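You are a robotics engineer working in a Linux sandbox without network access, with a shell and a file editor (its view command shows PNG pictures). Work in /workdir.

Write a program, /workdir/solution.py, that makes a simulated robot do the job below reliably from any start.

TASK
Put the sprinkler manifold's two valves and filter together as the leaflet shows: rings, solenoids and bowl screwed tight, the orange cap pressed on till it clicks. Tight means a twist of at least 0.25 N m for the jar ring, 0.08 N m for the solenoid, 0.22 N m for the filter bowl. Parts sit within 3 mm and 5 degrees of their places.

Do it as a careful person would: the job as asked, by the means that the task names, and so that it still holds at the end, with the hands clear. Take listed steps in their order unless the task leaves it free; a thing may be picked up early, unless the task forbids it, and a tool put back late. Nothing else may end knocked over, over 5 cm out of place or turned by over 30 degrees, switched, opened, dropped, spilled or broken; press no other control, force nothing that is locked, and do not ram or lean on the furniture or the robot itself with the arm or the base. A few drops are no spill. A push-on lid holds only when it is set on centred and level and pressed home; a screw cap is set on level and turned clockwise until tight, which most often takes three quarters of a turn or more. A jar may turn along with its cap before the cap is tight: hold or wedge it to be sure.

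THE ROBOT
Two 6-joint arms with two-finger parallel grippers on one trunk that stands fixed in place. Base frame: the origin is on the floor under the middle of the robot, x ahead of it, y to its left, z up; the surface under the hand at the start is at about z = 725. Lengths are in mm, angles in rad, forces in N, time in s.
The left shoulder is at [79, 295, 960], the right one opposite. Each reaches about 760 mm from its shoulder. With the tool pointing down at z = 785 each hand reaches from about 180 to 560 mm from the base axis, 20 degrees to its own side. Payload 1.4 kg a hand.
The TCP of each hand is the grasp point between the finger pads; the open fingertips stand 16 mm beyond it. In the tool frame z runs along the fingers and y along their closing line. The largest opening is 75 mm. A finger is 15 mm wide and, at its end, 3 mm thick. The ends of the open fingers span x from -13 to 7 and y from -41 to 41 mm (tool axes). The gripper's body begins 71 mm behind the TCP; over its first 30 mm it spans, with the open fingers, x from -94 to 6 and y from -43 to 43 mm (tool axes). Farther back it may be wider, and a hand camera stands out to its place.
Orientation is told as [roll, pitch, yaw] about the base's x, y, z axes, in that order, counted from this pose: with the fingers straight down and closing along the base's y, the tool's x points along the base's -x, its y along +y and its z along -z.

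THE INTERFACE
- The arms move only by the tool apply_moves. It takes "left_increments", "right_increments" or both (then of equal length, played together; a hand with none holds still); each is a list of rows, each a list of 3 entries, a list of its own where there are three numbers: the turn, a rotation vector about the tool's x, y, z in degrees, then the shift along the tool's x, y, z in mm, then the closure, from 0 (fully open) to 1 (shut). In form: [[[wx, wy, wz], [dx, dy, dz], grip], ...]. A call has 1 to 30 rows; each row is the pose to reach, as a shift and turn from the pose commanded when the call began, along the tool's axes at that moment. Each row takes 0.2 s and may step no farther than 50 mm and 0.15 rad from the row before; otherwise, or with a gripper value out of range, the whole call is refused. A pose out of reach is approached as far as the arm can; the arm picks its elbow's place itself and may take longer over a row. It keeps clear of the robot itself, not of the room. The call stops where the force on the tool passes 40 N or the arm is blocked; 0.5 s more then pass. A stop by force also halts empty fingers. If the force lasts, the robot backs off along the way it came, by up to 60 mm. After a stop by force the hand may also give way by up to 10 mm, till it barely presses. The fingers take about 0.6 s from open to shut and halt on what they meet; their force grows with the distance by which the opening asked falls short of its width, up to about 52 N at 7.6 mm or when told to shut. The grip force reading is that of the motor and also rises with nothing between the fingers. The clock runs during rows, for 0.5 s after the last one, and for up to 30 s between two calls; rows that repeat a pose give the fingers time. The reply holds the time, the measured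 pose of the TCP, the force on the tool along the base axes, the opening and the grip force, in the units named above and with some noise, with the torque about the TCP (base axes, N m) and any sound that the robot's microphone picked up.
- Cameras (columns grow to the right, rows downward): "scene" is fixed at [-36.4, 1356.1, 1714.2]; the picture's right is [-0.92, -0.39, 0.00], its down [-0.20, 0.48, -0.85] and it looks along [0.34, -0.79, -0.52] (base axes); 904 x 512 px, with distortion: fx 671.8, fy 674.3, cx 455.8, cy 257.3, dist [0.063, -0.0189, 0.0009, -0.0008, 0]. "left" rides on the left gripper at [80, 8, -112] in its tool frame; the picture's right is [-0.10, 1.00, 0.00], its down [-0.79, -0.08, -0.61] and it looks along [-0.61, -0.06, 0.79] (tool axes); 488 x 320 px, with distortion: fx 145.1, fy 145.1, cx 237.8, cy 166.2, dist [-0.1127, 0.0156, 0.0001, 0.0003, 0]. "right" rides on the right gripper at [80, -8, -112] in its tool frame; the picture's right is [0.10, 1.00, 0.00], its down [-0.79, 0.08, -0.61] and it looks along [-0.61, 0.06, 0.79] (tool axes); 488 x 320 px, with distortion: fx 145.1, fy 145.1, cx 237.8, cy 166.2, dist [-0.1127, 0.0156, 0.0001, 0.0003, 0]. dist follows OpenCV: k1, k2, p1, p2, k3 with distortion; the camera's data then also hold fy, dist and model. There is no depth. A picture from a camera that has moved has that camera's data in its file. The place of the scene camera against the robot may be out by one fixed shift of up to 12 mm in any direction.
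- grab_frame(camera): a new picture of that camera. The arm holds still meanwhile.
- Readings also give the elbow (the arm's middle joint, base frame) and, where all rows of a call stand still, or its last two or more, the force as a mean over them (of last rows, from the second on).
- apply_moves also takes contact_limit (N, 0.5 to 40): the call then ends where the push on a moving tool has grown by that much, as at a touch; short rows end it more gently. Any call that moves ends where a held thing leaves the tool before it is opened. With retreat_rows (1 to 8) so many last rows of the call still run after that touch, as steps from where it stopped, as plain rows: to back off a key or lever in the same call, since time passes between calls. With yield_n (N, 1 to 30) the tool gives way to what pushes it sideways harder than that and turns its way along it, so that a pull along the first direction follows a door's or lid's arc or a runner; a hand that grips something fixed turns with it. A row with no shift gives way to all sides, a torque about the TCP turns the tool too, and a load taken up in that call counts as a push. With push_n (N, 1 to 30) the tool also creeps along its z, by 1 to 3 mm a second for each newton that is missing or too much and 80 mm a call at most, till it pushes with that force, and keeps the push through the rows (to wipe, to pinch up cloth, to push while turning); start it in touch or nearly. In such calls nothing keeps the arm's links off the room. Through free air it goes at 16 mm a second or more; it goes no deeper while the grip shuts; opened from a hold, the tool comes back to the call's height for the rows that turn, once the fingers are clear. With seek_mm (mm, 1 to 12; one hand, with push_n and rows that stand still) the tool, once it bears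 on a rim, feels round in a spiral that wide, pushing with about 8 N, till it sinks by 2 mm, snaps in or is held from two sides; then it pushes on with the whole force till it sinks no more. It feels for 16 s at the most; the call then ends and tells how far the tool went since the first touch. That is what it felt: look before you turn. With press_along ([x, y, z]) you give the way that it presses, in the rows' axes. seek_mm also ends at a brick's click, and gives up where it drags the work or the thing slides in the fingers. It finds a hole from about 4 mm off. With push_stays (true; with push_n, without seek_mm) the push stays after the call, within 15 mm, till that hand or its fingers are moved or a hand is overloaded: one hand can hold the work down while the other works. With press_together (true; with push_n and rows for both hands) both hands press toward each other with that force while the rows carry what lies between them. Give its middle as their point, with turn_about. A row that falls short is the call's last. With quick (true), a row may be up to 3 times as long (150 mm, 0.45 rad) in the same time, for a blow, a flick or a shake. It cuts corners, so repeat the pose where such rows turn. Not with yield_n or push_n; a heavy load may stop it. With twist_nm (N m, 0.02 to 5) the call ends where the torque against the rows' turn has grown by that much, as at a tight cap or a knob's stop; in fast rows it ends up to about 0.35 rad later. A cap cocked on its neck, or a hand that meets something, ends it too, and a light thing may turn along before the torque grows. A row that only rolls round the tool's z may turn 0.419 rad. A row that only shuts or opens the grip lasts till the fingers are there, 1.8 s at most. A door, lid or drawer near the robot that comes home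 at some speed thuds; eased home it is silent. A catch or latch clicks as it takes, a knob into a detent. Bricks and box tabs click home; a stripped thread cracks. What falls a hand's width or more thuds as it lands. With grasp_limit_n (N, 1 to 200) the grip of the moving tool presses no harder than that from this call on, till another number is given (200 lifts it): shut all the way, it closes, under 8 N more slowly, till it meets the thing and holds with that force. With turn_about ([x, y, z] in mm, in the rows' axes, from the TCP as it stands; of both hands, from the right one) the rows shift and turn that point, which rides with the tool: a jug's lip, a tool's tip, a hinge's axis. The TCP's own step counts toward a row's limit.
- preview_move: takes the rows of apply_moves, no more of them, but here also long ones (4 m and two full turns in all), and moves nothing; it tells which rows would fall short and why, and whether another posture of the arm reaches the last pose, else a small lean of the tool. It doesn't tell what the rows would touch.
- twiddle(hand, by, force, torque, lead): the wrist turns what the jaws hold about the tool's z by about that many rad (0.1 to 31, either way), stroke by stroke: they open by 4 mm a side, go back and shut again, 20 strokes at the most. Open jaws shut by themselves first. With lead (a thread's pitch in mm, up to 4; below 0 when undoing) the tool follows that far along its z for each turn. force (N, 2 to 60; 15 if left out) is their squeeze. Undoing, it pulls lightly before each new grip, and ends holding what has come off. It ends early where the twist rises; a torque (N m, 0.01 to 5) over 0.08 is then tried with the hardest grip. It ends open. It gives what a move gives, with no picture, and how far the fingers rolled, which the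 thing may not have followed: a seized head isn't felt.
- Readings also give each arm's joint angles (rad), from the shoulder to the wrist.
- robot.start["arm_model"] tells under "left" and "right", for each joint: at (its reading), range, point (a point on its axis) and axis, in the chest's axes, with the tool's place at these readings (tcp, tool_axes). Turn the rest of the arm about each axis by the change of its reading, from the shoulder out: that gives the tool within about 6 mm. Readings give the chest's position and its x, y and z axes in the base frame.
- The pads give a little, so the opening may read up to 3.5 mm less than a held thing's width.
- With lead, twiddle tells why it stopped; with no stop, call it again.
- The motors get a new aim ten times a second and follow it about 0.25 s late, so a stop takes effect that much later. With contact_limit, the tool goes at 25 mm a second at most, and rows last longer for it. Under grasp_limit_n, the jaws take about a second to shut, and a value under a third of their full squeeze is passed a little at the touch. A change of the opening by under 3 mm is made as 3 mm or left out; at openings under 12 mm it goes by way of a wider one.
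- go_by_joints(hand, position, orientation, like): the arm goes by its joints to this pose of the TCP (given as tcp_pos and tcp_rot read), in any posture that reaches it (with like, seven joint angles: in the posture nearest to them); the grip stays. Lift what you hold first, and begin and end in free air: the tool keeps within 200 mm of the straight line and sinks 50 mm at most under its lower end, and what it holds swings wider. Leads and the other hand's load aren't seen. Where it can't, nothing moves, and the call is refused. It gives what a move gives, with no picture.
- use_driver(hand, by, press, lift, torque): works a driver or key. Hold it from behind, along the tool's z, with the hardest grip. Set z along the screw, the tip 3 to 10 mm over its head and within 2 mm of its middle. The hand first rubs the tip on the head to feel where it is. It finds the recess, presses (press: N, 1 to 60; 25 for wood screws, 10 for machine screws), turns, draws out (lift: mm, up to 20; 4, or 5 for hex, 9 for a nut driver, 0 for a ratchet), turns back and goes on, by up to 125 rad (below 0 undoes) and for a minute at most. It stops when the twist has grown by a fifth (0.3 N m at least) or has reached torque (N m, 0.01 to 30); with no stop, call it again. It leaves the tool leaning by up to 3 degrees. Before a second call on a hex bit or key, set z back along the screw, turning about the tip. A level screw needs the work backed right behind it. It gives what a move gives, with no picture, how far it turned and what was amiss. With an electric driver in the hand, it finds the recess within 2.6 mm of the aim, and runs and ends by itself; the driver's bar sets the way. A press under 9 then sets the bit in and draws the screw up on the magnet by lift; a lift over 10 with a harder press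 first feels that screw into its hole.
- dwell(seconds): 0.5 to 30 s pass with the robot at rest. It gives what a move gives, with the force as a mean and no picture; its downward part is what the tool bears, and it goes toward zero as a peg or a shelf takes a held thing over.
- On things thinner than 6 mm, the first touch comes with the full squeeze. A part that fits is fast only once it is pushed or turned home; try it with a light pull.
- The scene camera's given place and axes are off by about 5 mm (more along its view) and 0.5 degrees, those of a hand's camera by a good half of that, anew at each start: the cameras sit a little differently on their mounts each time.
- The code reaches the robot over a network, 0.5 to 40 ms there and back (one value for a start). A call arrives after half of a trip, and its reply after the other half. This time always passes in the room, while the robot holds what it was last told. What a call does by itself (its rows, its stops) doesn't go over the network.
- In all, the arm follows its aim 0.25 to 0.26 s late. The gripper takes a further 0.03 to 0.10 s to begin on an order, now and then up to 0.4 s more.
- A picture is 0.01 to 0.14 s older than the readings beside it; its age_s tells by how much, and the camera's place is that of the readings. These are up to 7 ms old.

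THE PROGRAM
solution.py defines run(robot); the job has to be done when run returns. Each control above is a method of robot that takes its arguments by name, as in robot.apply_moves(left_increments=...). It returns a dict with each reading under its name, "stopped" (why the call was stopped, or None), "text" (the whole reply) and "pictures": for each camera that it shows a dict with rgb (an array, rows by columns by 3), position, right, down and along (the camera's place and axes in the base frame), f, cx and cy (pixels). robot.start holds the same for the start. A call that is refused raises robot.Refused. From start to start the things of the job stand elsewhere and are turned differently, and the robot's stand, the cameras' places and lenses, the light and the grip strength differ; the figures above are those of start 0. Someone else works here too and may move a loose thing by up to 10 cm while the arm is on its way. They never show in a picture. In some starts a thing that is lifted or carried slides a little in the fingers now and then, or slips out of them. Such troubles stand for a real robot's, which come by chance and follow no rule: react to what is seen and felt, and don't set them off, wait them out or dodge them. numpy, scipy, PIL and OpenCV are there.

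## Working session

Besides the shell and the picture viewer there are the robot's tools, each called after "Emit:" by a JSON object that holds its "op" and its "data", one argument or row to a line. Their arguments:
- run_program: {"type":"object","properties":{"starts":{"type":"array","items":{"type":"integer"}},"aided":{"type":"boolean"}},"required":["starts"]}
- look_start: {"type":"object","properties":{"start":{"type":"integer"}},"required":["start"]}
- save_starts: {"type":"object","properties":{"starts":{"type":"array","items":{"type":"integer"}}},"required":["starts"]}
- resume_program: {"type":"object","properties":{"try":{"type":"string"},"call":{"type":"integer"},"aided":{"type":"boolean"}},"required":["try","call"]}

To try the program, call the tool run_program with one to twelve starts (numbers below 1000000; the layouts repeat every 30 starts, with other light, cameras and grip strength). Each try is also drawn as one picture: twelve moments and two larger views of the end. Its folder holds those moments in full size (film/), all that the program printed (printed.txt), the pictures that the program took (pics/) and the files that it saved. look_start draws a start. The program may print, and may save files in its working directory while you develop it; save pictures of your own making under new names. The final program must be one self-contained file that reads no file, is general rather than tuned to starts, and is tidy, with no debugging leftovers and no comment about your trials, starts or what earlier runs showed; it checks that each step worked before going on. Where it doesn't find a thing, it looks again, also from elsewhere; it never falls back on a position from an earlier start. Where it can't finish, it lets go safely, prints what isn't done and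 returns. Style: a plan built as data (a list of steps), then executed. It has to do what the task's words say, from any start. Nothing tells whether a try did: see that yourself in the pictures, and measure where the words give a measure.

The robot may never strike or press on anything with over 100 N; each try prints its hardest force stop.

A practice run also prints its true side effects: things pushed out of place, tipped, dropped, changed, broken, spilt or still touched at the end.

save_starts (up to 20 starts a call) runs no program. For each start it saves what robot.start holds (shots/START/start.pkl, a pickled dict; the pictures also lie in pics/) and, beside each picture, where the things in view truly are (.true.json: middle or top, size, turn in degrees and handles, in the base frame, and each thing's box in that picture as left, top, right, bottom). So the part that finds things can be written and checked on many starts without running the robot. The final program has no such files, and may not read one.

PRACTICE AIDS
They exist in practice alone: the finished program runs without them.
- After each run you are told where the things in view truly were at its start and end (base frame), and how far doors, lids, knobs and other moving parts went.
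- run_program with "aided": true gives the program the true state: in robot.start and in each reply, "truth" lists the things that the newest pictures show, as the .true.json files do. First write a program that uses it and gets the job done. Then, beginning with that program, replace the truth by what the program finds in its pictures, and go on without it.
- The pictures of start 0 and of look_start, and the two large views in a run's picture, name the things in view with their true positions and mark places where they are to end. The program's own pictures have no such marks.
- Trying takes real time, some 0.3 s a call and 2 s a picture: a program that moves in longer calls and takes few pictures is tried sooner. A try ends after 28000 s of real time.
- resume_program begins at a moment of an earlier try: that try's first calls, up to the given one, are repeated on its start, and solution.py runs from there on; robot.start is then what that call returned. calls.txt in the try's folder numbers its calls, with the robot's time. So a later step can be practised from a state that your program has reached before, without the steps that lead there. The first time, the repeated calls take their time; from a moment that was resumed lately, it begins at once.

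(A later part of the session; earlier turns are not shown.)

```bash
cd /workdir; cat dev/exp.py
```

```text
from harness import *
K=S
def steps(port):
    return {K.DIAPHRAGM:S.Step(K.DIAPHRAGM,port,(42,),35.3),K.SPRING:S.Step(K.SPRING,port,(61.3,),55,(K.DIAPHRAGM,)),K.BONNET:S.Step(K.BONNET,port,(50,),46.3),
     K.RING:S.Step(K.RING,port,(59.5,),48,(K.BONNET,),37,.25),K.PLUNGER:S.Step(K.PLUNGER,port,(83.3,),77.2,(K.BONNET,)),K.SOLENOID:S.Step(K.SOLENOID,port,(107.2,92.3),89,(K.BONNET,K.PLUNGER),83.8,.08),
     K.GASKET:S.Step(K.GASKET,'filter',(50,),37),K.SCREEN:S.Step(K.SCREEN,'filter',(50,),38),K.BOWL:S.Step(K.BOWL,'filter',(50,),48.7,(),40,.22),K.CAP:S.Step(K.CAP,'filter',(131,),126,(K.BOWL,),119)}
def sounds(arm): return [l for l in arm.reply['text'].splitlines() if not l.startswith(('left','right','chest','time_s','taken'))]
def hooks(R):
    R.marks=[]
    def mark(b,part,views):
        for v in views[-2:] if len(views)==2 else views[-1:]:
            R.marks.append((f'{getattr(v,"n","")} {getattr(v,"hand","")[:1]}',cv2.imencode('.jpg',np.hstack([closeup(v,part.middle,max(30,part.kind.shape.radius*1.5),200,bb) for bb in ([],[part.body])]),[1,95])[1]))
    def state(b,arm,step,what):
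        M=S.inverse(step.pose(b,0))@arm.pose@arm.hold
        R.note(what,np.r_[M[:3,3],np.degrees(M[:2,2])],'lag',arm.aim[:3,3]-arm.pose[:3,3],'Fz',arm['wrist_force'][2],*sounds(arm))
    S.mark=mark;S.state=state
def finish(R,b):
    for k in range(0,len(R.marks),20): sheet([cv2.imdecode(m[1],1) for m in R.marks[k:k+20]],4,f'marks{k//20}.jpg',[m[0] for m in R.marks[k:k+20]])
    end(R,b)
def save(R,b,name):
    b.n=R.n;dump(b,f'ck_{name}.pkl')
def restore(robot,f):
    R=begin(robot);b=undump(f,R);R.n=b.n;hooks(R);return R,b
def tell(R,b,part):
    c=S.carry(S.inverse(b.W),part.middle);T=[t for t in R.truth or [] if KIND.get(t['name']) is part.kind and 'centre' in t]
    if T:
        t=min(T,key=lambda t:S.norm(t['centre']-c));R.note('TRUTH',t['name'],t['centre'],'tilt',t['tilt'],'yaw',t['yaw'],'est-true',c-t['centre'])
def start_no():
    import re
    m=re.search(r'start(\d+)',os.getcwd());return int(m.group(1)) if m else 0
def measure(R,b,part,step,arms,what):
    V=[b.look(a) for a in arms];S.refit(b,part,V,S.spread(1*S.DEG,(.8,.8,1.5)));tell(R,b,part)
    M=S.inverse(step.pose(b,0))@part.pose;R.note(what,part.kind.name,M[:3,3],np.degrees(M[:2,2]));part.pose=step.pose(b,M[2,3]);return M[2,3]
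def do(R,b,step,force=None):
    kind=step.kind;part=max([p for p in b.parts if p.kind is kind and not p.port],key=lambda p:p.middle[1])
    for _ in range(4):
        leg=S.plan_leg(b,part,step.pose(b,step.rest),4 if step.torque else 0);arm=leg.arm
        S.take(b,part,leg)
        if leg.last: break
        S.set_down(b,leg);tell(R,b,part)
    top=max([50]+[S.carry(S.inverse(b.manifold)@p.pose,p.kind.length*S.Z)[2] for p in b.parts if p.port==step.port])
    b.travel(arm,S.tool_for(step.pose(b,top+10),arm.hold,leg.put))
    arms=[arm]+S.watch(b,arm,step.pose(b,top)[:3,3])
    S.sight(b,step,arms);S.state(b,arm,step,'hover');tell(R,b,part)
    try: aim=S.insert(b,step,arms,leg.put)
    except S.Trouble as e:
        R.note(e);aim=arm.aim
    c=step.pose(b,0)[:3,3]
    if step.torque:
        for w in arms[1:]: b.park(w)
        arms=arms[:1];arm.through(S.arc(S.moved(aim,-3*S.Z),c,0,40*S.DEG));S.state(b,arm,step,'first')
    elif step.home: S.press(b,arm,step,aim)
    S.let_go(arm);b.loosen(.4);part.port=step.port
    z=measure(R,b,part,step,arms,'RESULT')
    for w in arms[1:]: b.park(w)
    if step.torque: screw(R,b,step,part,z,force)
    save(R,b,kind.name)
def screw(R,b,step,part,z,force):
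    arm,tool,span,rad=S.best_stroke(b,part);grip=S.inverse(part.pose)@tool;R.note('stroke',arm.hand,span/S.DEG,np.degrees(np.arccos(-tool[2,2])),S.carry(grip,16*S.Z))
    b.park(b.other(arm));arm.set_opening(S.open_width(rad));S.come_near(b,arm,tool);arm.straight(tool,7);tight=0;pitch=3
    for k in range(22):
        c=step.pose(b,z)[:3,3];tool=step.pose(b,z)@grip
        if k: arm.through(np.concatenate([S.arc(tool,c,a,0),[tool]]))
        arm.squeeze(force*[1,1.5,2.2,3.5,3.5][tight]);w=arm['opening'];out=[]
        cuts=np.linspace(0,span,5) if tight else [0,span]
        for a0,a in zip(cuts,cuts[1:]):
            ok=arm.through(S.arc(S.moved(tool,-2*S.Z),c,a0,a));out+=[S.twist_felt(arm,c),np.degrees(S.untwist(arm.aim@S.inverse(arm.pose),c)[2])]+sounds(arm)
            if not ok: break
        R.note('turn',k,'z',z,'grip',arm['gripper_force'],w,arm['opening'],*out,np.array(arm['wrist_force']))
        stalled=out[0]>.3 or tight
        arm.through([arm.pose]);arm.set_opening(S.open_width(rad));z-=pitch*span/2/np.pi*(not tight);part.pose=step.pose(b,z)
        if k%3==2 or stalled: b.loosen(.3);z=measure(R,b,part,step,[arm],'AT')
        tight+=bool(stalled)
        if tight>3: break
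    arm.straight(S.moved(arm.aim,30*S.way_out(arm.aim)),7);measure(R,b,part,step,[arm],'RESULT')
```

Emit:
{"op": "run_program", "data": {
  "starts": [0,2,5,6,9,12,13,15,17,18,19,22],
  "aided": true
}}

```text
start 0: the program ran to its end; ended at 364 s after 232 calls; force stops 0; side effects: none; picture: runs/012_start0/film.png
truly, at the start (base frame, mm): diaphragm middle [408.0, 271.0, 738.0], turned -171.0 degrees; spring middle [407.0, 39.0, 734.0], turned 52.0 degrees; bonnet middle [580.0, 330.0, 760.0], turned -90.0 degrees; plunger middle [406.0, 100.0, 740.0], turned -96.0 degrees; diaphragm middle [473.0, 296.0, 750.0], turned -147.0 degrees; spring middle [432.0, 1.0, 734.0], turned 141.0 degrees; bonnet middle [580.0, 254.0, 760.0], turned -90.0 degrees; plunger middle [545.0, -107.0, 752.0], turned -152.0 degrees; gasket middle [582.0, -162.0, 747.0], turned -90.0 degrees; filter screen middle [552.0, -231.0, 772.0], turned 149.0 degrees; jar ring middle [701.0, 350.0, 746.0], turned 174.0 degrees; solenoid middle [413.0, 179.0, 738.0], turned -179.0 degrees; jar ring middle [678.0, 246.0, 746.0], turned -90.0 degrees; solenoid middle [390.0, -174.0, 738.0], turned -83.0 degrees; filter bowl middle [721.0, -233.0, 756.0], turned -18.0 degrees; flush cap middle [464.0, -208.0, 744.0], turned 41.0 degrees
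truly, at the end (base frame, mm): diaphragm middle [408.0, 271.0, 738.0], turned -171.0 degrees; bonnet middle [611.0, 62.0, 812.0], turned -106.0 degrees; plunger middle [406.0, 100.0, 740.0], turned -96.0 degrees; spring middle [417.0, 4.0, 734.0], turned 153.0 degrees; bonnet middle [572.0, 268.0, 760.0], turned -94.0 degrees; plunger middle [513.0, -90.0, 752.0], turned -155.0 degrees; gasket middle [547.0, -147.0, 747.0], turned -94.0 degrees; filter screen middle [512.0, -214.0, 772.0], turned 146.0 degrees; jar ring middle [611.0, 63.0, 791.0], turned 134.0 degrees; solenoid middle [413.0, 179.0, 738.0], turned -179.0 degrees; jar ring middle [669.0, 254.0, 746.0], turned -94.0 degrees; solenoid middle [386.0, -174.0, 738.0], turned -79.0 degrees; filter bowl middle [679.0, -232.0, 756.0], turned -107.0 degrees; flush cap middle [426.0, -186.0, 744.0], turned 37.0 degrees; manifold board middle [568.0, 64.0, 738.0], turned -94.0 degrees; sprinkler manifold middle [617.0, 63.0, 768.0], turned -93.0 degrees

start 2: the program ran to its end; ended at 401 s after 227 calls; force stops 0; side effects: none; picture: runs/012_start2/film.png
truly, at the start (base frame, mm): diaphragm middle [372.0, 44.0, 738.0], turned -166.0 degrees; spring middle [362.0, -118.0, 734.0], turned 92.0 degrees; bonnet middle [368.0, 177.0, 748.0], turned -8.0 degrees; plunger middle [421.0, -161.0, 752.0], turned -12.0 degrees; diaphragm middle [432.0, 121.0, 750.0], turned -100.0 degrees; spring middle [461.0, -180.0, 746.0], turned -103.0 degrees; bonnet middle [530.0, 104.0, 760.0], turned -90.0 degrees; plunger middle [385.0, -62.0, 740.0], turned -122.0 degrees; gasket middle [532.0, -312.0, 747.0], turned -90.0 degrees; filter screen middle [673.0, -405.0, 772.0], turned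 24.0 degrees; jar ring middle [679.0, 179.0, 746.0], turned 146.0 degrees; solenoid middle [406.0, -118.0, 750.0], turned 59.0 degrees; jar ring middle [628.0, 96.0, 746.0], turned -90.0 degrees; solenoid middle [338.0, -292.0, 738.0], turned -154.0 degrees; filter bowl middle [628.0, -340.0, 782.0], turned -90.0 degrees; flush cap middle [387.0, -227.0, 732.0], turned -118.0 degrees
truly, at the end (base frame, mm): diaphragm middle [356.0, 48.0, 738.0], turned -158.0 degrees; spring middle [545.0, -70.0, 750.0], turned 70.0 degrees; bonnet middle [542.0, -106.0, 807.0], turned -57.0 degrees; plunger middle [378.0, -150.0, 752.0], turned -18.0 degrees; spring middle [416.0, -173.0, 746.0], turned -109.0 degrees; bonnet middle [514.0, 103.0, 760.0], turned -96.0 degrees; plunger middle [364.0, -40.0, 729.0], turned 174.0 degrees; gasket middle [474.0, -312.0, 747.0], turned -96.0 degrees; filter screen middle [605.0, -418.0, 772.0], turned 19.0 degrees; jar ring middle [542.0, -106.0, 786.0], turned 94.0 degrees; solenoid middle [370.0, -107.0, 750.0], turned -30.0 degrees; jar ring middle [610.0, 85.0, 746.0], turned -96.0 degrees; solenoid middle [292.0, -307.0, 738.0], turned 19.0 degrees; filter bowl middle [567.0, -349.0, 782.0], turned -96.0 degrees; flush cap middle [338.0, -222.0, 732.0], turned -101.0 degrees; manifold board middle [503.0, -102.0, 738.0], turned -96.0 degrees

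start 5: the program ran to its end; ended at 145 s after 97 calls; force stops 0; side effects: irr bonnet0 is still touched; picture: runs/012_start5/film.png
truly, at the start (base frame, mm): diaphragm middle [514.0, 292.0, 750.0], turned 52.0 degrees; spring middle [460.0, -25.0, 746.0], turned 39.0 degrees; bonnet middle [423.0, 336.0, 748.0], turned -38.0 degrees; plunger middle [417.0, 129.0, 740.0], turned 61.0 degrees; diaphragm middle [429.0, 240.0, 738.0], turned 123.0 degrees; spring middle [398.0, 61.0, 734.0], turned -60.0 degrees; bonnet middle [580.0, 254.0, 760.0], turned -90.0 degrees; plunger middle [440.0, 162.0, 740.0], turned -115.0 degrees; gasket middle [582.0, -162.0, 747.0], turned -90.0 degrees; filter screen middle [673.0, -259.0, 772.0], turned 170.0 degrees; jar ring middle [684.0, 369.0, 746.0], turned 83.0 degrees; solenoid middle [400.0, 12.0, 738.0], turned -104.0 degrees; jar ring middle [678.0, 246.0, 746.0], turned -90.0 degrees; solenoid middle [463.0, -97.0, 750.0], turned 10.0 degrees; filter bowl middle [701.0, -173.0, 759.0], turned 161.0 degrees; flush cap middle [472.0, -140.0, 744.0], turned 12.0 degrees
truly, at the end (base frame, mm): diaphragm middle [630.0, 50.0, 786.0], turned 31.0 degrees; spring middle [460.0, -25.0, 746.0], turned 39.0 degrees; bonnet middle [426.0, 337.0, 748.0], turned -31.0 degrees; plunger middle [417.0, 129.0, 740.0], turned 61.0 degrees; diaphragm middle [429.0, 240.0, 738.0], turned 123.0 degrees; spring middle [631.0, 50.0, 801.0], turned -56.0 degrees; bonnet middle [580.0, 254.0, 760.0], turned -90.0 degrees; plunger middle [440.0, 162.0, 740.0], turned -115.0 degrees; gasket middle [582.0, -162.0, 747.0], turned -90.0 degrees; filter screen middle [673.0, -259.0, 772.0], turned 170.0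 degrees; jar ring middle [684.0, 369.0, 746.0], turned 83.0 degrees; solenoid middle [400.0, 12.0, 738.0], turned -104.0 degrees; jar ring middle [678.0, 246.0, 746.0], turned -90.0 degrees; solenoid middle [464.0, -99.0, 750.0], turned -79.0 degrees; filter bowl middle [701.0, -170.0, 759.0], turned 109.0 degrees; flush cap middle [472.0, -140.0, 744.0], turned 12.0 degrees

start 6: the program ran to its end; ended at 330 s after 201 calls; force stops 0; side effects: irr bowl is still touched; picture: runs/012_start6/film.png
truly, at the start (base frame, mm): diaphragm middle [458.0, 347.0, 750.0], turned -40.0 degrees; spring middle [353.0, 8.0, 734.0], turned 115.0 degrees; bonnet middle [548.0, 316.0, 760.0], turned 116.0 degrees; plunger middle [380.0, 189.0, 740.0], turned 84.0 degrees; diaphragm middle [377.0, 279.0, 738.0], turned -60.0 degrees; spring middle [391.0, 27.0, 734.0], turned 15.0 degrees; bonnet middle [530.0, 254.0, 760.0], turned -90.0 degrees; plunger middle [372.0, 111.0, 740.0], turned -156.0 degrees; gasket middle [532.0, -162.0, 747.0], turned -90.0 degrees; filter screen middle [544.0, -271.0, 772.0], turned -144.0 degrees; jar ring middle [652.0, 350.0, 746.0], turned -120.0 degrees; solenoid middle [411.0, -38.0, 750.0], turned -122.0 degrees; jar ring middle [628.0, 246.0, 746.0], turned -90.0 degrees; solenoid middle [432.0, -268.0, 750.0], turned 125.0 degrees; filter bowl middle [601.0, -180.0, 759.0], turned 151.0 degrees; flush cap middle [409.0, -188.0, 744.0], turned -168.0 degrees
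truly, at the end (base frame, mm): diaphragm middle [457.0, 347.0, 750.0], turned -40.0 degrees; spring middle [353.0, 8.0, 734.0], turned 115.0 degrees; bonnet middle [547.0, 316.0, 760.0], turned 116.0 degrees; plunger middle [380.0, 189.0, 740.0], turned 84.0 degrees; diaphragm middle [377.0, 279.0, 738.0], turned -60.0 degrees; spring middle [391.0, 27.0, 734.0], turned 15.0 degrees; bonnet middle [529.0, 254.0, 760.0], turned -90.0 degrees; plunger middle [372.0, 111.0, 740.0], turned -156.0 degrees; gasket middle [533.0, -160.0, 749.0], turned -88.0 degrees; filter screen middle [608.0, 206.0, 750.0], turned 87.0 degrees; jar ring middle [651.0, 350.0, 746.0], turned -120.0 degrees; solenoid middle [412.0, -40.0, 750.0], turned -56.0 degrees; jar ring middle [627.0, 248.0, 746.0], turned -89.0 degrees; solenoid middle [434.0, -266.0, 750.0], turned 43.0 degrees; filter bowl middle [632.0, 140.0, 825.0], turned 159.0 degrees; flush cap middle [409.0, -188.0, 744.0], turned -168.0 degrees

start 9: the program ran to its end; ended at 290 s after 190 calls; force stops 0; side effects: irr bowl is still touched; picture: runs/012_start9/film.png
truly, at the start (base frame, mm): diaphragm middle [346.0, 251.0, 738.0], turned 164.0 degrees; spring middle [410.0, 169.0, 746.0], turned 20.0 degrees; bonnet middle [360.0, 334.0, 748.0], turned 18.0 degrees; plunger middle [465.0, -33.0, 752.0], turned 145.0 degrees; diaphragm middle [431.0, 334.0, 750.0], turned 65.0 degrees; spring middle [376.0, 131.0, 734.0], turned -125.0 degrees; bonnet middle [530.0, 254.0, 760.0], turned -90.0 degrees; plunger middle [350.0, 169.0, 740.0], turned -141.0 degrees; gasket middle [532.0, -162.0, 747.0], turned -90.0 degrees; filter screen middle [522.0, -262.0, 772.0], turned -144.0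 degrees; jar ring middle [609.0, 332.0, 746.0], turned -3.0 degrees; solenoid middle [342.0, 30.0, 738.0], turned 41.0 degrees; jar ring middle [628.0, 246.0, 746.0], turned -90.0 degrees; solenoid middle [417.0, -63.0, 750.0], turned 13.0 degrees; filter bowl middle [599.0, -230.0, 759.0], turned 9.0 degrees; flush cap middle [428.0, -237.0, 744.0], turned -85.0 degrees
truly, at the end (base frame, mm): diaphragm middle [346.0, 251.0, 738.0], turned 164.0 degrees; spring middle [410.0, 169.0, 746.0], turned 20.0 degrees; bonnet middle [360.0, 334.0, 748.0], turned 18.0 degrees; plunger middle [465.0, -33.0, 752.0], turned 145.0 degrees; diaphragm middle [431.0, 334.0, 750.0], turned 65.0 degrees; spring middle [376.0, 131.0, 734.0], turned -125.0 degrees; bonnet middle [530.0, 254.0, 760.0], turned -90.0 degrees; plunger middle [350.0, 169.0, 740.0], turned -141.0 degrees; gasket middle [532.0, -162.0, 747.0], turned -92.0 degrees; filter screen middle [535.0, 103.0, 772.0], turned 172.0 degrees; jar ring middle [609.0, 332.0, 746.0], turned -3.0 degrees; solenoid middle [342.0, 30.0, 738.0], turned 41.0 degrees; jar ring middle [628.0, 246.0, 746.0], turned -90.0 degrees; solenoid middle [417.0, -63.0, 750.0], turned 13.0 degrees; filter bowl middle [582.0, 135.0, 837.0], turned -112.0 degrees; flush cap middle [428.0, -237.0, 744.0], turned -85.0 degrees

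start 12: the program ran to its end; ended at 294 s after 191 calls; force stops 0; side effects: irr bowl is still touched; picture: runs/012_start12/film.png
truly, at the start (base frame, mm): diaphragm middle [348.0, 244.0, 738.0], turned -10.0 degrees; spring middle [387.0, 29.0, 734.0], turned 126.0 degrees; bonnet middle [497.0, 300.0, 760.0], turned -33.0 degrees; plunger middle [345.0, -70.0, 740.0], turned 69.0 degrees; diaphragm middle [345.0, 172.0, 738.0], turned 45.0 degrees; spring middle [356.0, 116.0, 734.0], turned 1.0 degrees; bonnet middle [513.0, 217.0, 760.0], turned -71.0 degrees; plunger middle [418.0, 107.0, 752.0], turned -171.0 degrees; gasket middle [532.0, -212.0, 747.0], turned -90.0 degrees; filter screen middle [529.0, -263.0, 772.0], turned -168.0 degrees; jar ring middle [628.0, 282.0, 746.0], turned -90.0 degrees; solenoid middle [384.0, -52.0, 744.0], turned 178.0 degrees; jar ring middle [628.0, 196.0, 746.0], turned -90.0 degrees; solenoid middle [421.0, -103.0, 750.0], turned -53.0 degrees; filter bowl middle [580.0, -308.0, 756.0], turned -172.0 degrees; flush cap middle [429.0, -213.0, 744.0], turned 160.0 degrees
truly, at the end (base frame, mm): spring middle [387.0, 29.0, 734.0], turned 126.0 degrees; bonnet middle [497.0, 300.0, 760.0], turned -33.0 degrees; plunger middle [345.0, -70.0, 740.0], turned 69.0 degrees; spring middle [356.0, 116.0, 734.0], turned 1.0 degrees; bonnet middle [513.0, 217.0, 760.0], turned -71.0 degrees; plunger middle [418.0, 107.0, 752.0], turned -171.0 degrees; gasket middle [532.0, -212.0, 747.0], turned -90.0 degrees; filter screen middle [581.0, 88.0, 815.0], turned -156.0 degrees; jar ring middle [628.0, 282.0, 746.0], turned -90.0 degrees; solenoid middle [383.0, -47.0, 743.0], turned 138.0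 degrees; jar ring middle [628.0, 196.0, 746.0], turned -90.0 degrees; solenoid middle [422.0, -104.0, 750.0], turned -52.0 degrees; filter bowl middle [581.0, 87.0, 836.0], turned -169.0 degrees; flush cap middle [429.0, -213.0, 744.0], turned 160.0 degrees; sprinkler manifold middle [585.0, 0.0, 762.0], turned -90.0 degrees; manifold board middle [540.0, 0.0, 738.0], turned -90.0 degrees

start 13: the program ran to its end; ended at 200 s after 132 calls; force stops 0; side effects: none; picture: runs/012_start13/film.png
truly, at the start (base frame, mm): diaphragm middle [427.0, 239.0, 738.0], turned -163.0 degrees; bonnet middle [563.0, 234.0, 760.0], turned -142.0 degrees; plunger middle [470.0, -114.0, 752.0], turned -29.0 degrees; diaphragm middle [453.0, 168.0, 750.0], turned -180.0 degrees; spring middle [402.0, 73.0, 734.0], turned -58.0 degrees; bonnet middle [580.0, 154.0, 760.0], turned -90.0 degrees; plunger middle [559.0, -133.0, 752.0], turned 138.0 degrees; gasket middle [582.0, -262.0, 747.0], turned -90.0 degrees; filter screen middle [582.0, -336.0, 772.0], turned -90.0 degrees; jar ring middle [660.0, 261.0, 746.0], turned 28.0 degrees; solenoid middle [437.0, -39.0, 744.0], turned -137.0 degrees; jar ring middle [678.0, 146.0, 746.0], turned -90.0 degrees; solenoid middle [489.0, -313.0, 750.0], turned 41.0 degrees; filter bowl middle [671.0, -353.0, 759.0], turned -78.0 degrees; flush cap middle [419.0, -322.0, 732.0], turned 168.0 degrees; yellow towel middle [545.0, 442.0, 749.0], its own corners [[653.0, 432.0, 730.0], [606.0, 531.0, 730.0], [445.0, 490.0, 774.0], [503.0, 324.0, 747.0]], 23% lying open
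truly, at the end (base frame, mm): diaphragm middle [427.0, 239.0, 738.0], turned -163.0 degrees; spring middle [439.0, -145.0, 734.0], turned -22.0 degrees; bonnet middle [563.0, 234.0, 760.0], turned -142.0 degrees; plunger middle [470.0, -114.0, 752.0], turned -29.0 degrees; diaphragm middle [453.0, 168.0, 750.0], turned -180.0 degrees; spring middle [402.0, 73.0, 734.0], turned -58.0 degrees; bonnet middle [580.0, 154.0, 760.0], turned -90.0 degrees; plunger middle [559.0, -133.0, 752.0], turned 138.0 degrees; gasket middle [582.0, -262.0, 747.0], turned -90.0 degrees; filter screen middle [631.0, 38.0, 820.0], turned -45.0 degrees; jar ring middle [660.0, 261.0, 746.0], turned 28.0 degrees; solenoid middle [437.0, -39.0, 744.0], turned -136.0 degrees; jar ring middle [678.0, 146.0, 746.0], turned -90.0 degrees; solenoid middle [489.0, -313.0, 750.0], turned 41.0 degrees; filter bowl middle [676.0, -352.0, 758.0], turned -12.0 degrees; flush cap middle [419.0, -322.0, 732.0], turned 168.0 degrees

start 15: the program ran to its end; ended at 331 s after 181 calls; force stops 0; side effects: none; picture: runs/012_start15/film.png
truly, at the start (base frame, mm): diaphragm middle [440.0, 230.0, 750.0], turned -90.0 degrees; spring middle [344.0, 53.0, 734.0], turned 156.0 degrees; bonnet middle [377.0, 215.0, 748.0], turned 19.0 degrees; plunger middle [379.0, -48.0, 740.0], turned -42.0 degrees; diaphragm middle [343.0, 131.0, 738.0], turned -115.0 degrees; spring middle [389.0, -85.0, 734.0], turned -145.0 degrees; bonnet middle [530.0, 154.0, 760.0], turned -90.0 degrees; plunger middle [442.0, -109.0, 752.0], turned -134.0 degrees; gasket middle [532.0, -262.0, 747.0], turned -90.0 degrees; filter screen middle [618.0, -347.0, 772.0], turned -161.0 degrees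; jar ring middle [647.0, 261.0, 746.0], turned -121.0 degrees; solenoid middle [405.0, 49.0, 750.0], turned 135.0 degrees; jar ring middle [628.0, 146.0, 746.0], turned -90.0 degrees; solenoid middle [349.0, -156.0, 738.0], turned -43.0 degrees; filter bowl middle [628.0, -290.0, 782.0], turned -90.0 degrees; flush cap middle [381.0, -269.0, 732.0], turned 108.0 degrees
truly, at the end (base frame, mm): diaphragm middle [437.0, 233.0, 750.0], turned -90.0 degrees; spring middle [344.0, 53.0, 734.0], turned 156.0 degrees; bonnet middle [375.0, 215.0, 748.0], turned 19.0 degrees; plunger middle [368.0, -51.0, 729.0], turned -88.0 degrees; diaphragm middle [343.0, 131.0, 738.0], turned -115.0 degrees; spring middle [389.0, -85.0, 734.0], turned -145.0 degrees; bonnet middle [527.0, 157.0, 760.0], turned -90.0 degrees; plunger middle [398.0, -70.0, 741.0], turned 24.0 degrees; gasket middle [531.0, -259.0, 747.0], turned -90.0 degrees; filter screen middle [618.0, -343.0, 772.0], turned -161.0 degrees; jar ring middle [644.0, 265.0, 746.0], turned -121.0 degrees; solenoid middle [403.0, 54.0, 750.0], turned 82.0 degrees; jar ring middle [625.0, 150.0, 746.0], turned -90.0 degrees; solenoid middle [349.0, -156.0, 738.0], turned -43.0 degrees; filter bowl middle [352.0, -36.0, 825.0], turned 15.0 degrees; flush cap middle [381.0, -269.0, 732.0], turned 108.0 degrees

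start 17: the program ran to its end; ended at 132 s after 89 calls; force stops 0; side effects: irr bonnet0 is still touched; picture: runs/012_start17/film.png
truly, at the start (base frame, mm): diaphragm middle [452.0, 111.0, 750.0], turned 96.0 degrees; spring middle [360.0, -32.0, 734.0], turned 178.0 degrees; bonnet middle [377.0, 163.0, 748.0], turned -132.0 degrees; plunger middle [342.0, -100.0, 740.0], turned 81.0 degrees; diaphragm middle [376.0, 72.0, 738.0], turned -34.0 degrees; spring middle [482.0, -273.0, 746.0], turned -73.0 degrees; bonnet middle [530.0, 104.0, 760.0], turned -90.0 degrees; plunger middle [364.0, -106.0, 740.0], turned 159.0 degrees; gasket middle [532.0, -312.0, 747.0], turned -90.0 degrees; filter screen middle [570.0, -412.0, 772.0], turned -127.0 degrees; jar ring middle [496.0, 211.0, 746.0], turned 48.0 degrees; solenoid middle [334.0, 15.0, 738.0], turned -141.0 degrees; jar ring middle [628.0, 96.0, 746.0], turned -90.0 degrees; solenoid middle [349.0, -313.0, 738.0], turned -134.0 degrees; filter bowl middle [665.0, -342.0, 756.0], turned 74.0 degrees; flush cap middle [403.0, -348.0, 744.0], turned 169.0 degrees
truly, at the end (base frame, mm): diaphragm middle [580.0, -100.0, 786.0], turned 73.0 degrees; spring middle [579.0, -100.0, 801.0], turned 162.0 degrees; bonnet middle [378.0, 164.0, 750.0], turned -132.0 degrees; plunger middle [342.0, -100.0, 740.0], turned 81.0 degrees; diaphragm middle [376.0, 72.0, 738.0], turned -34.0 degrees; spring middle [482.0, -273.0, 746.0], turned -73.0 degrees; bonnet middle [530.0, 104.0, 760.0], turned -90.0 degrees; plunger middle [364.0, -106.0, 740.0], turned 159.0 degrees; gasket middle [532.0, -312.0, 747.0], turned -90.0 degrees; filter screen middle [570.0, -412.0, 772.0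], turned -127.0 degrees; jar ring middle [496.0, 211.0, 746.0], turned 49.0 degrees; solenoid middle [334.0, 15.0, 738.0], turned -141.0 degrees; jar ring middle [628.0, 96.0, 746.0], turned -90.0 degrees; solenoid middle [349.0, -313.0, 738.0], turned -134.0 degrees; filter bowl middle [665.0, -342.0, 756.0], turned 74.0 degrees; flush cap middle [403.0, -348.0, 744.0], turned 169.0 degrees

start 18: the program ran to its end; ended at 189 s after 129 calls; force stops 0; side effects: none; picture: runs/012_start18/film.png
truly, at the start (base frame, mm): diaphragm middle [394.0, 98.0, 738.0], turned -119.0 degrees; spring middle [458.0, -53.0, 746.0], turned 110.0 degrees; bonnet middle [406.0, 217.0, 748.0], turned -80.0 degrees; plunger middle [558.0, -131.0, 752.0], turned -136.0 degrees; diaphragm middle [505.0, 199.0, 750.0], turned -112.0 degrees; spring middle [391.0, -50.0, 734.0], turned -22.0 degrees; bonnet middle [580.0, 154.0, 760.0], turned -90.0 degrees; plunger middle [523.0, -131.0, 752.0], turned -153.0 degrees; gasket middle [582.0, -262.0, 747.0], turned -90.0 degrees; filter screen middle [562.0, -362.0, 772.0], turned -168.0 degrees; jar ring middle [667.0, 242.0, 746.0], turned 138.0 degrees; solenoid middle [456.0, -139.0, 750.0], turned 58.0 degrees; jar ring middle [678.0, 146.0, 746.0], turned -90.0 degrees; solenoid middle [426.0, -256.0, 738.0], turned 148.0 degrees; filter bowl middle [676.0, -351.0, 759.0], turned -148.0 degrees; flush cap middle [401.0, -190.0, 732.0], turned -130.0 degrees
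truly, at the end (base frame, mm): diaphragm middle [394.0, 98.0, 738.0], turned -119.0 degrees; spring middle [458.0, -53.0, 746.0], turned 110.0 degrees; plunger middle [558.0, -131.0, 752.0], turned -137.0 degrees; diaphragm middle [505.0, 199.0, 750.0], turned -112.0 degrees; spring middle [391.0, -50.0, 734.0], turned -22.0 degrees; bonnet middle [580.0, 154.0, 760.0], turned -90.0 degrees; plunger middle [523.0, -131.0, 752.0], turned -153.0 degrees; gasket middle [582.0, -262.0, 747.0], turned -90.0 degrees; filter screen middle [634.0, 40.0, 819.0], turned -135.0 degrees; jar ring middle [667.0, 242.0, 746.0], turned 138.0 degrees; solenoid middle [457.0, -136.0, 750.0], turned 64.0 degrees; jar ring middle [678.0, 146.0, 746.0], turned -90.0 degrees; solenoid middle [426.0, -256.0, 738.0], turned 148.0 degrees; filter bowl middle [677.0, -353.0, 759.0], turned -96.0 degrees; flush cap middle [401.0, -190.0, 732.0], turned -130.0 degrees; sprinkler manifold middle [635.0, -49.0, 762.0], turned -90.0 degrees

start 19: the program ran to its end; ended at 122 s after 81 calls; force stops 0; side effects: none; picture: runs/012_start19/film.png
truly, at the start (base frame, mm): diaphragm middle [494.0, 69.0, 750.0], turned 61.0 degrees; spring middle [404.0, -52.0, 734.0], turned -123.0 degrees; bonnet middle [539.0, 148.0, 760.0], turned -61.0 degrees; plunger middle [548.0, -207.0, 752.0], turned -131.0 degrees; diaphragm middle [405.0, 85.0, 738.0], turned 162.0 degrees; spring middle [427.0, -194.0, 734.0], turned -76.0 degrees; bonnet middle [580.0, 54.0, 760.0], turned -90.0 degrees; plunger middle [563.0, -297.0, 752.0], turned 109.0 degrees; gasket middle [582.0, -362.0, 747.0], turned -90.0 degrees; filter screen middle [544.0, -453.0, 772.0], turned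 142.0 degrees; jar ring middle [692.0, 141.0, 746.0], turned 127.0 degrees; solenoid middle [460.0, -41.0, 750.0], turned 115.0 degrees; jar ring middle [678.0, 46.0, 746.0], turned -90.0 degrees; solenoid middle [488.0, -440.0, 750.0], turned -97.0 degrees; filter bowl middle [702.0, -415.0, 759.0], turned 76.0 degrees; flush cap middle [437.0, -357.0, 732.0], turned -109.0 degrees
truly, at the end (base frame, mm): diaphragm middle [494.0, 69.0, 750.0], turned 61.0 degrees; spring middle [404.0, -52.0, 734.0], turned -123.0 degrees; bonnet middle [539.0, 148.0, 760.0], turned -61.0 degrees; plunger middle [548.0, -207.0, 752.0], turned -131.0 degrees; diaphragm middle [405.0, 85.0, 738.0], turned 162.0 degrees; spring middle [427.0, -194.0, 734.0], turned -76.0 degrees; bonnet middle [580.0, 54.0, 760.0], turned -90.0 degrees; plunger middle [563.0, -297.0, 752.0], turned 109.0 degrees; gasket middle [582.0, -362.0, 747.0], turned -91.0 degrees; filter screen middle [632.0, -63.0, 814.0], turned -175.0 degrees; jar ring middle [692.0, 141.0, 746.0], turned 127.0 degrees; solenoid middle [462.0, -40.0, 750.0], turned 29.0 degrees; jar ring middle [678.0, 46.0, 746.0], turned -90.0 degrees; solenoid middle [491.0, -441.0, 750.0], turned -12.0 degrees; filter bowl middle [705.0, -416.0, 759.0], turned 25.0 degrees; flush cap middle [437.0, -357.0, 732.0], turned -109.0 degrees

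start 22: the program ran to its end; ended at 276 s after 174 calls; force stops 0; side effects: irr bowl is still touched; picture: runs/012_start22/film.png
truly, at the start (base frame, mm): diaphragm middle [351.0, 217.0, 738.0], turned -47.0 degrees; spring middle [349.0, 15.0, 734.0], turned 34.0 degrees; bonnet middle [341.0, 297.0, 748.0], turned 115.0 degrees; plunger middle [391.0, 14.0, 740.0], turned 140.0 degrees; diaphragm middle [505.0, 332.0, 750.0], turned 45.0 degrees; spring middle [520.0, -97.0, 746.0], turned 30.0 degrees; bonnet middle [530.0, 254.0, 760.0], turned -90.0 degrees; plunger middle [389.0, -34.0, 740.0], turned -40.0 degrees; gasket middle [532.0, -162.0, 747.0], turned -90.0 degrees; filter screen middle [597.0, -272.0, 772.0], turned -45.0 degrees; jar ring middle [623.0, 372.0, 746.0], turned 175.0 degrees; solenoid middle [349.0, -22.0, 738.0], turned -16.0 degrees; jar ring middle [649.0, 267.0, 746.0], turned 148.0 degrees; solenoid middle [436.0, -235.0, 750.0], turned 144.0 degrees; filter bowl middle [656.0, -202.0, 759.0], turned 28.0 degrees; flush cap middle [424.0, -99.0, 744.0], turned -30.0 degrees
truly, at the end (base frame, mm): diaphragm middle [351.0, 216.0, 738.0], turned -45.0 degrees; spring middle [349.0, 15.0, 734.0], turned 34.0 degrees; bonnet middle [341.0, 297.0, 748.0], turned 115.0 degrees; plunger middle [391.0, 14.0, 740.0], turned 140.0 degrees; diaphragm middle [500.0, 331.0, 750.0], turned 45.0 degrees; spring middle [517.0, -98.0, 746.0], turned 30.0 degrees; bonnet middle [526.0, 254.0, 760.0], turned -90.0 degrees; plunger middle [389.0, -34.0, 740.0], turned -40.0 degrees; gasket middle [530.0, -162.0, 747.0], turned -90.0 degrees; filter screen middle [580.0, 144.0, 806.0], turned -169.0 degrees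; jar ring middle [618.0, 372.0, 746.0], turned 176.0 degrees; solenoid middle [349.0, -22.0, 738.0], turned -16.0 degrees; jar ring middle [644.0, 267.0, 746.0], turned 149.0 degrees; solenoid middle [435.0, -234.0, 750.0], turned 57.0 degrees; filter bowl middle [622.0, 110.0, 822.0], turned 171.0 degrees; flush cap middle [421.0, -100.0, 744.0], turned -29.0 degrees
```

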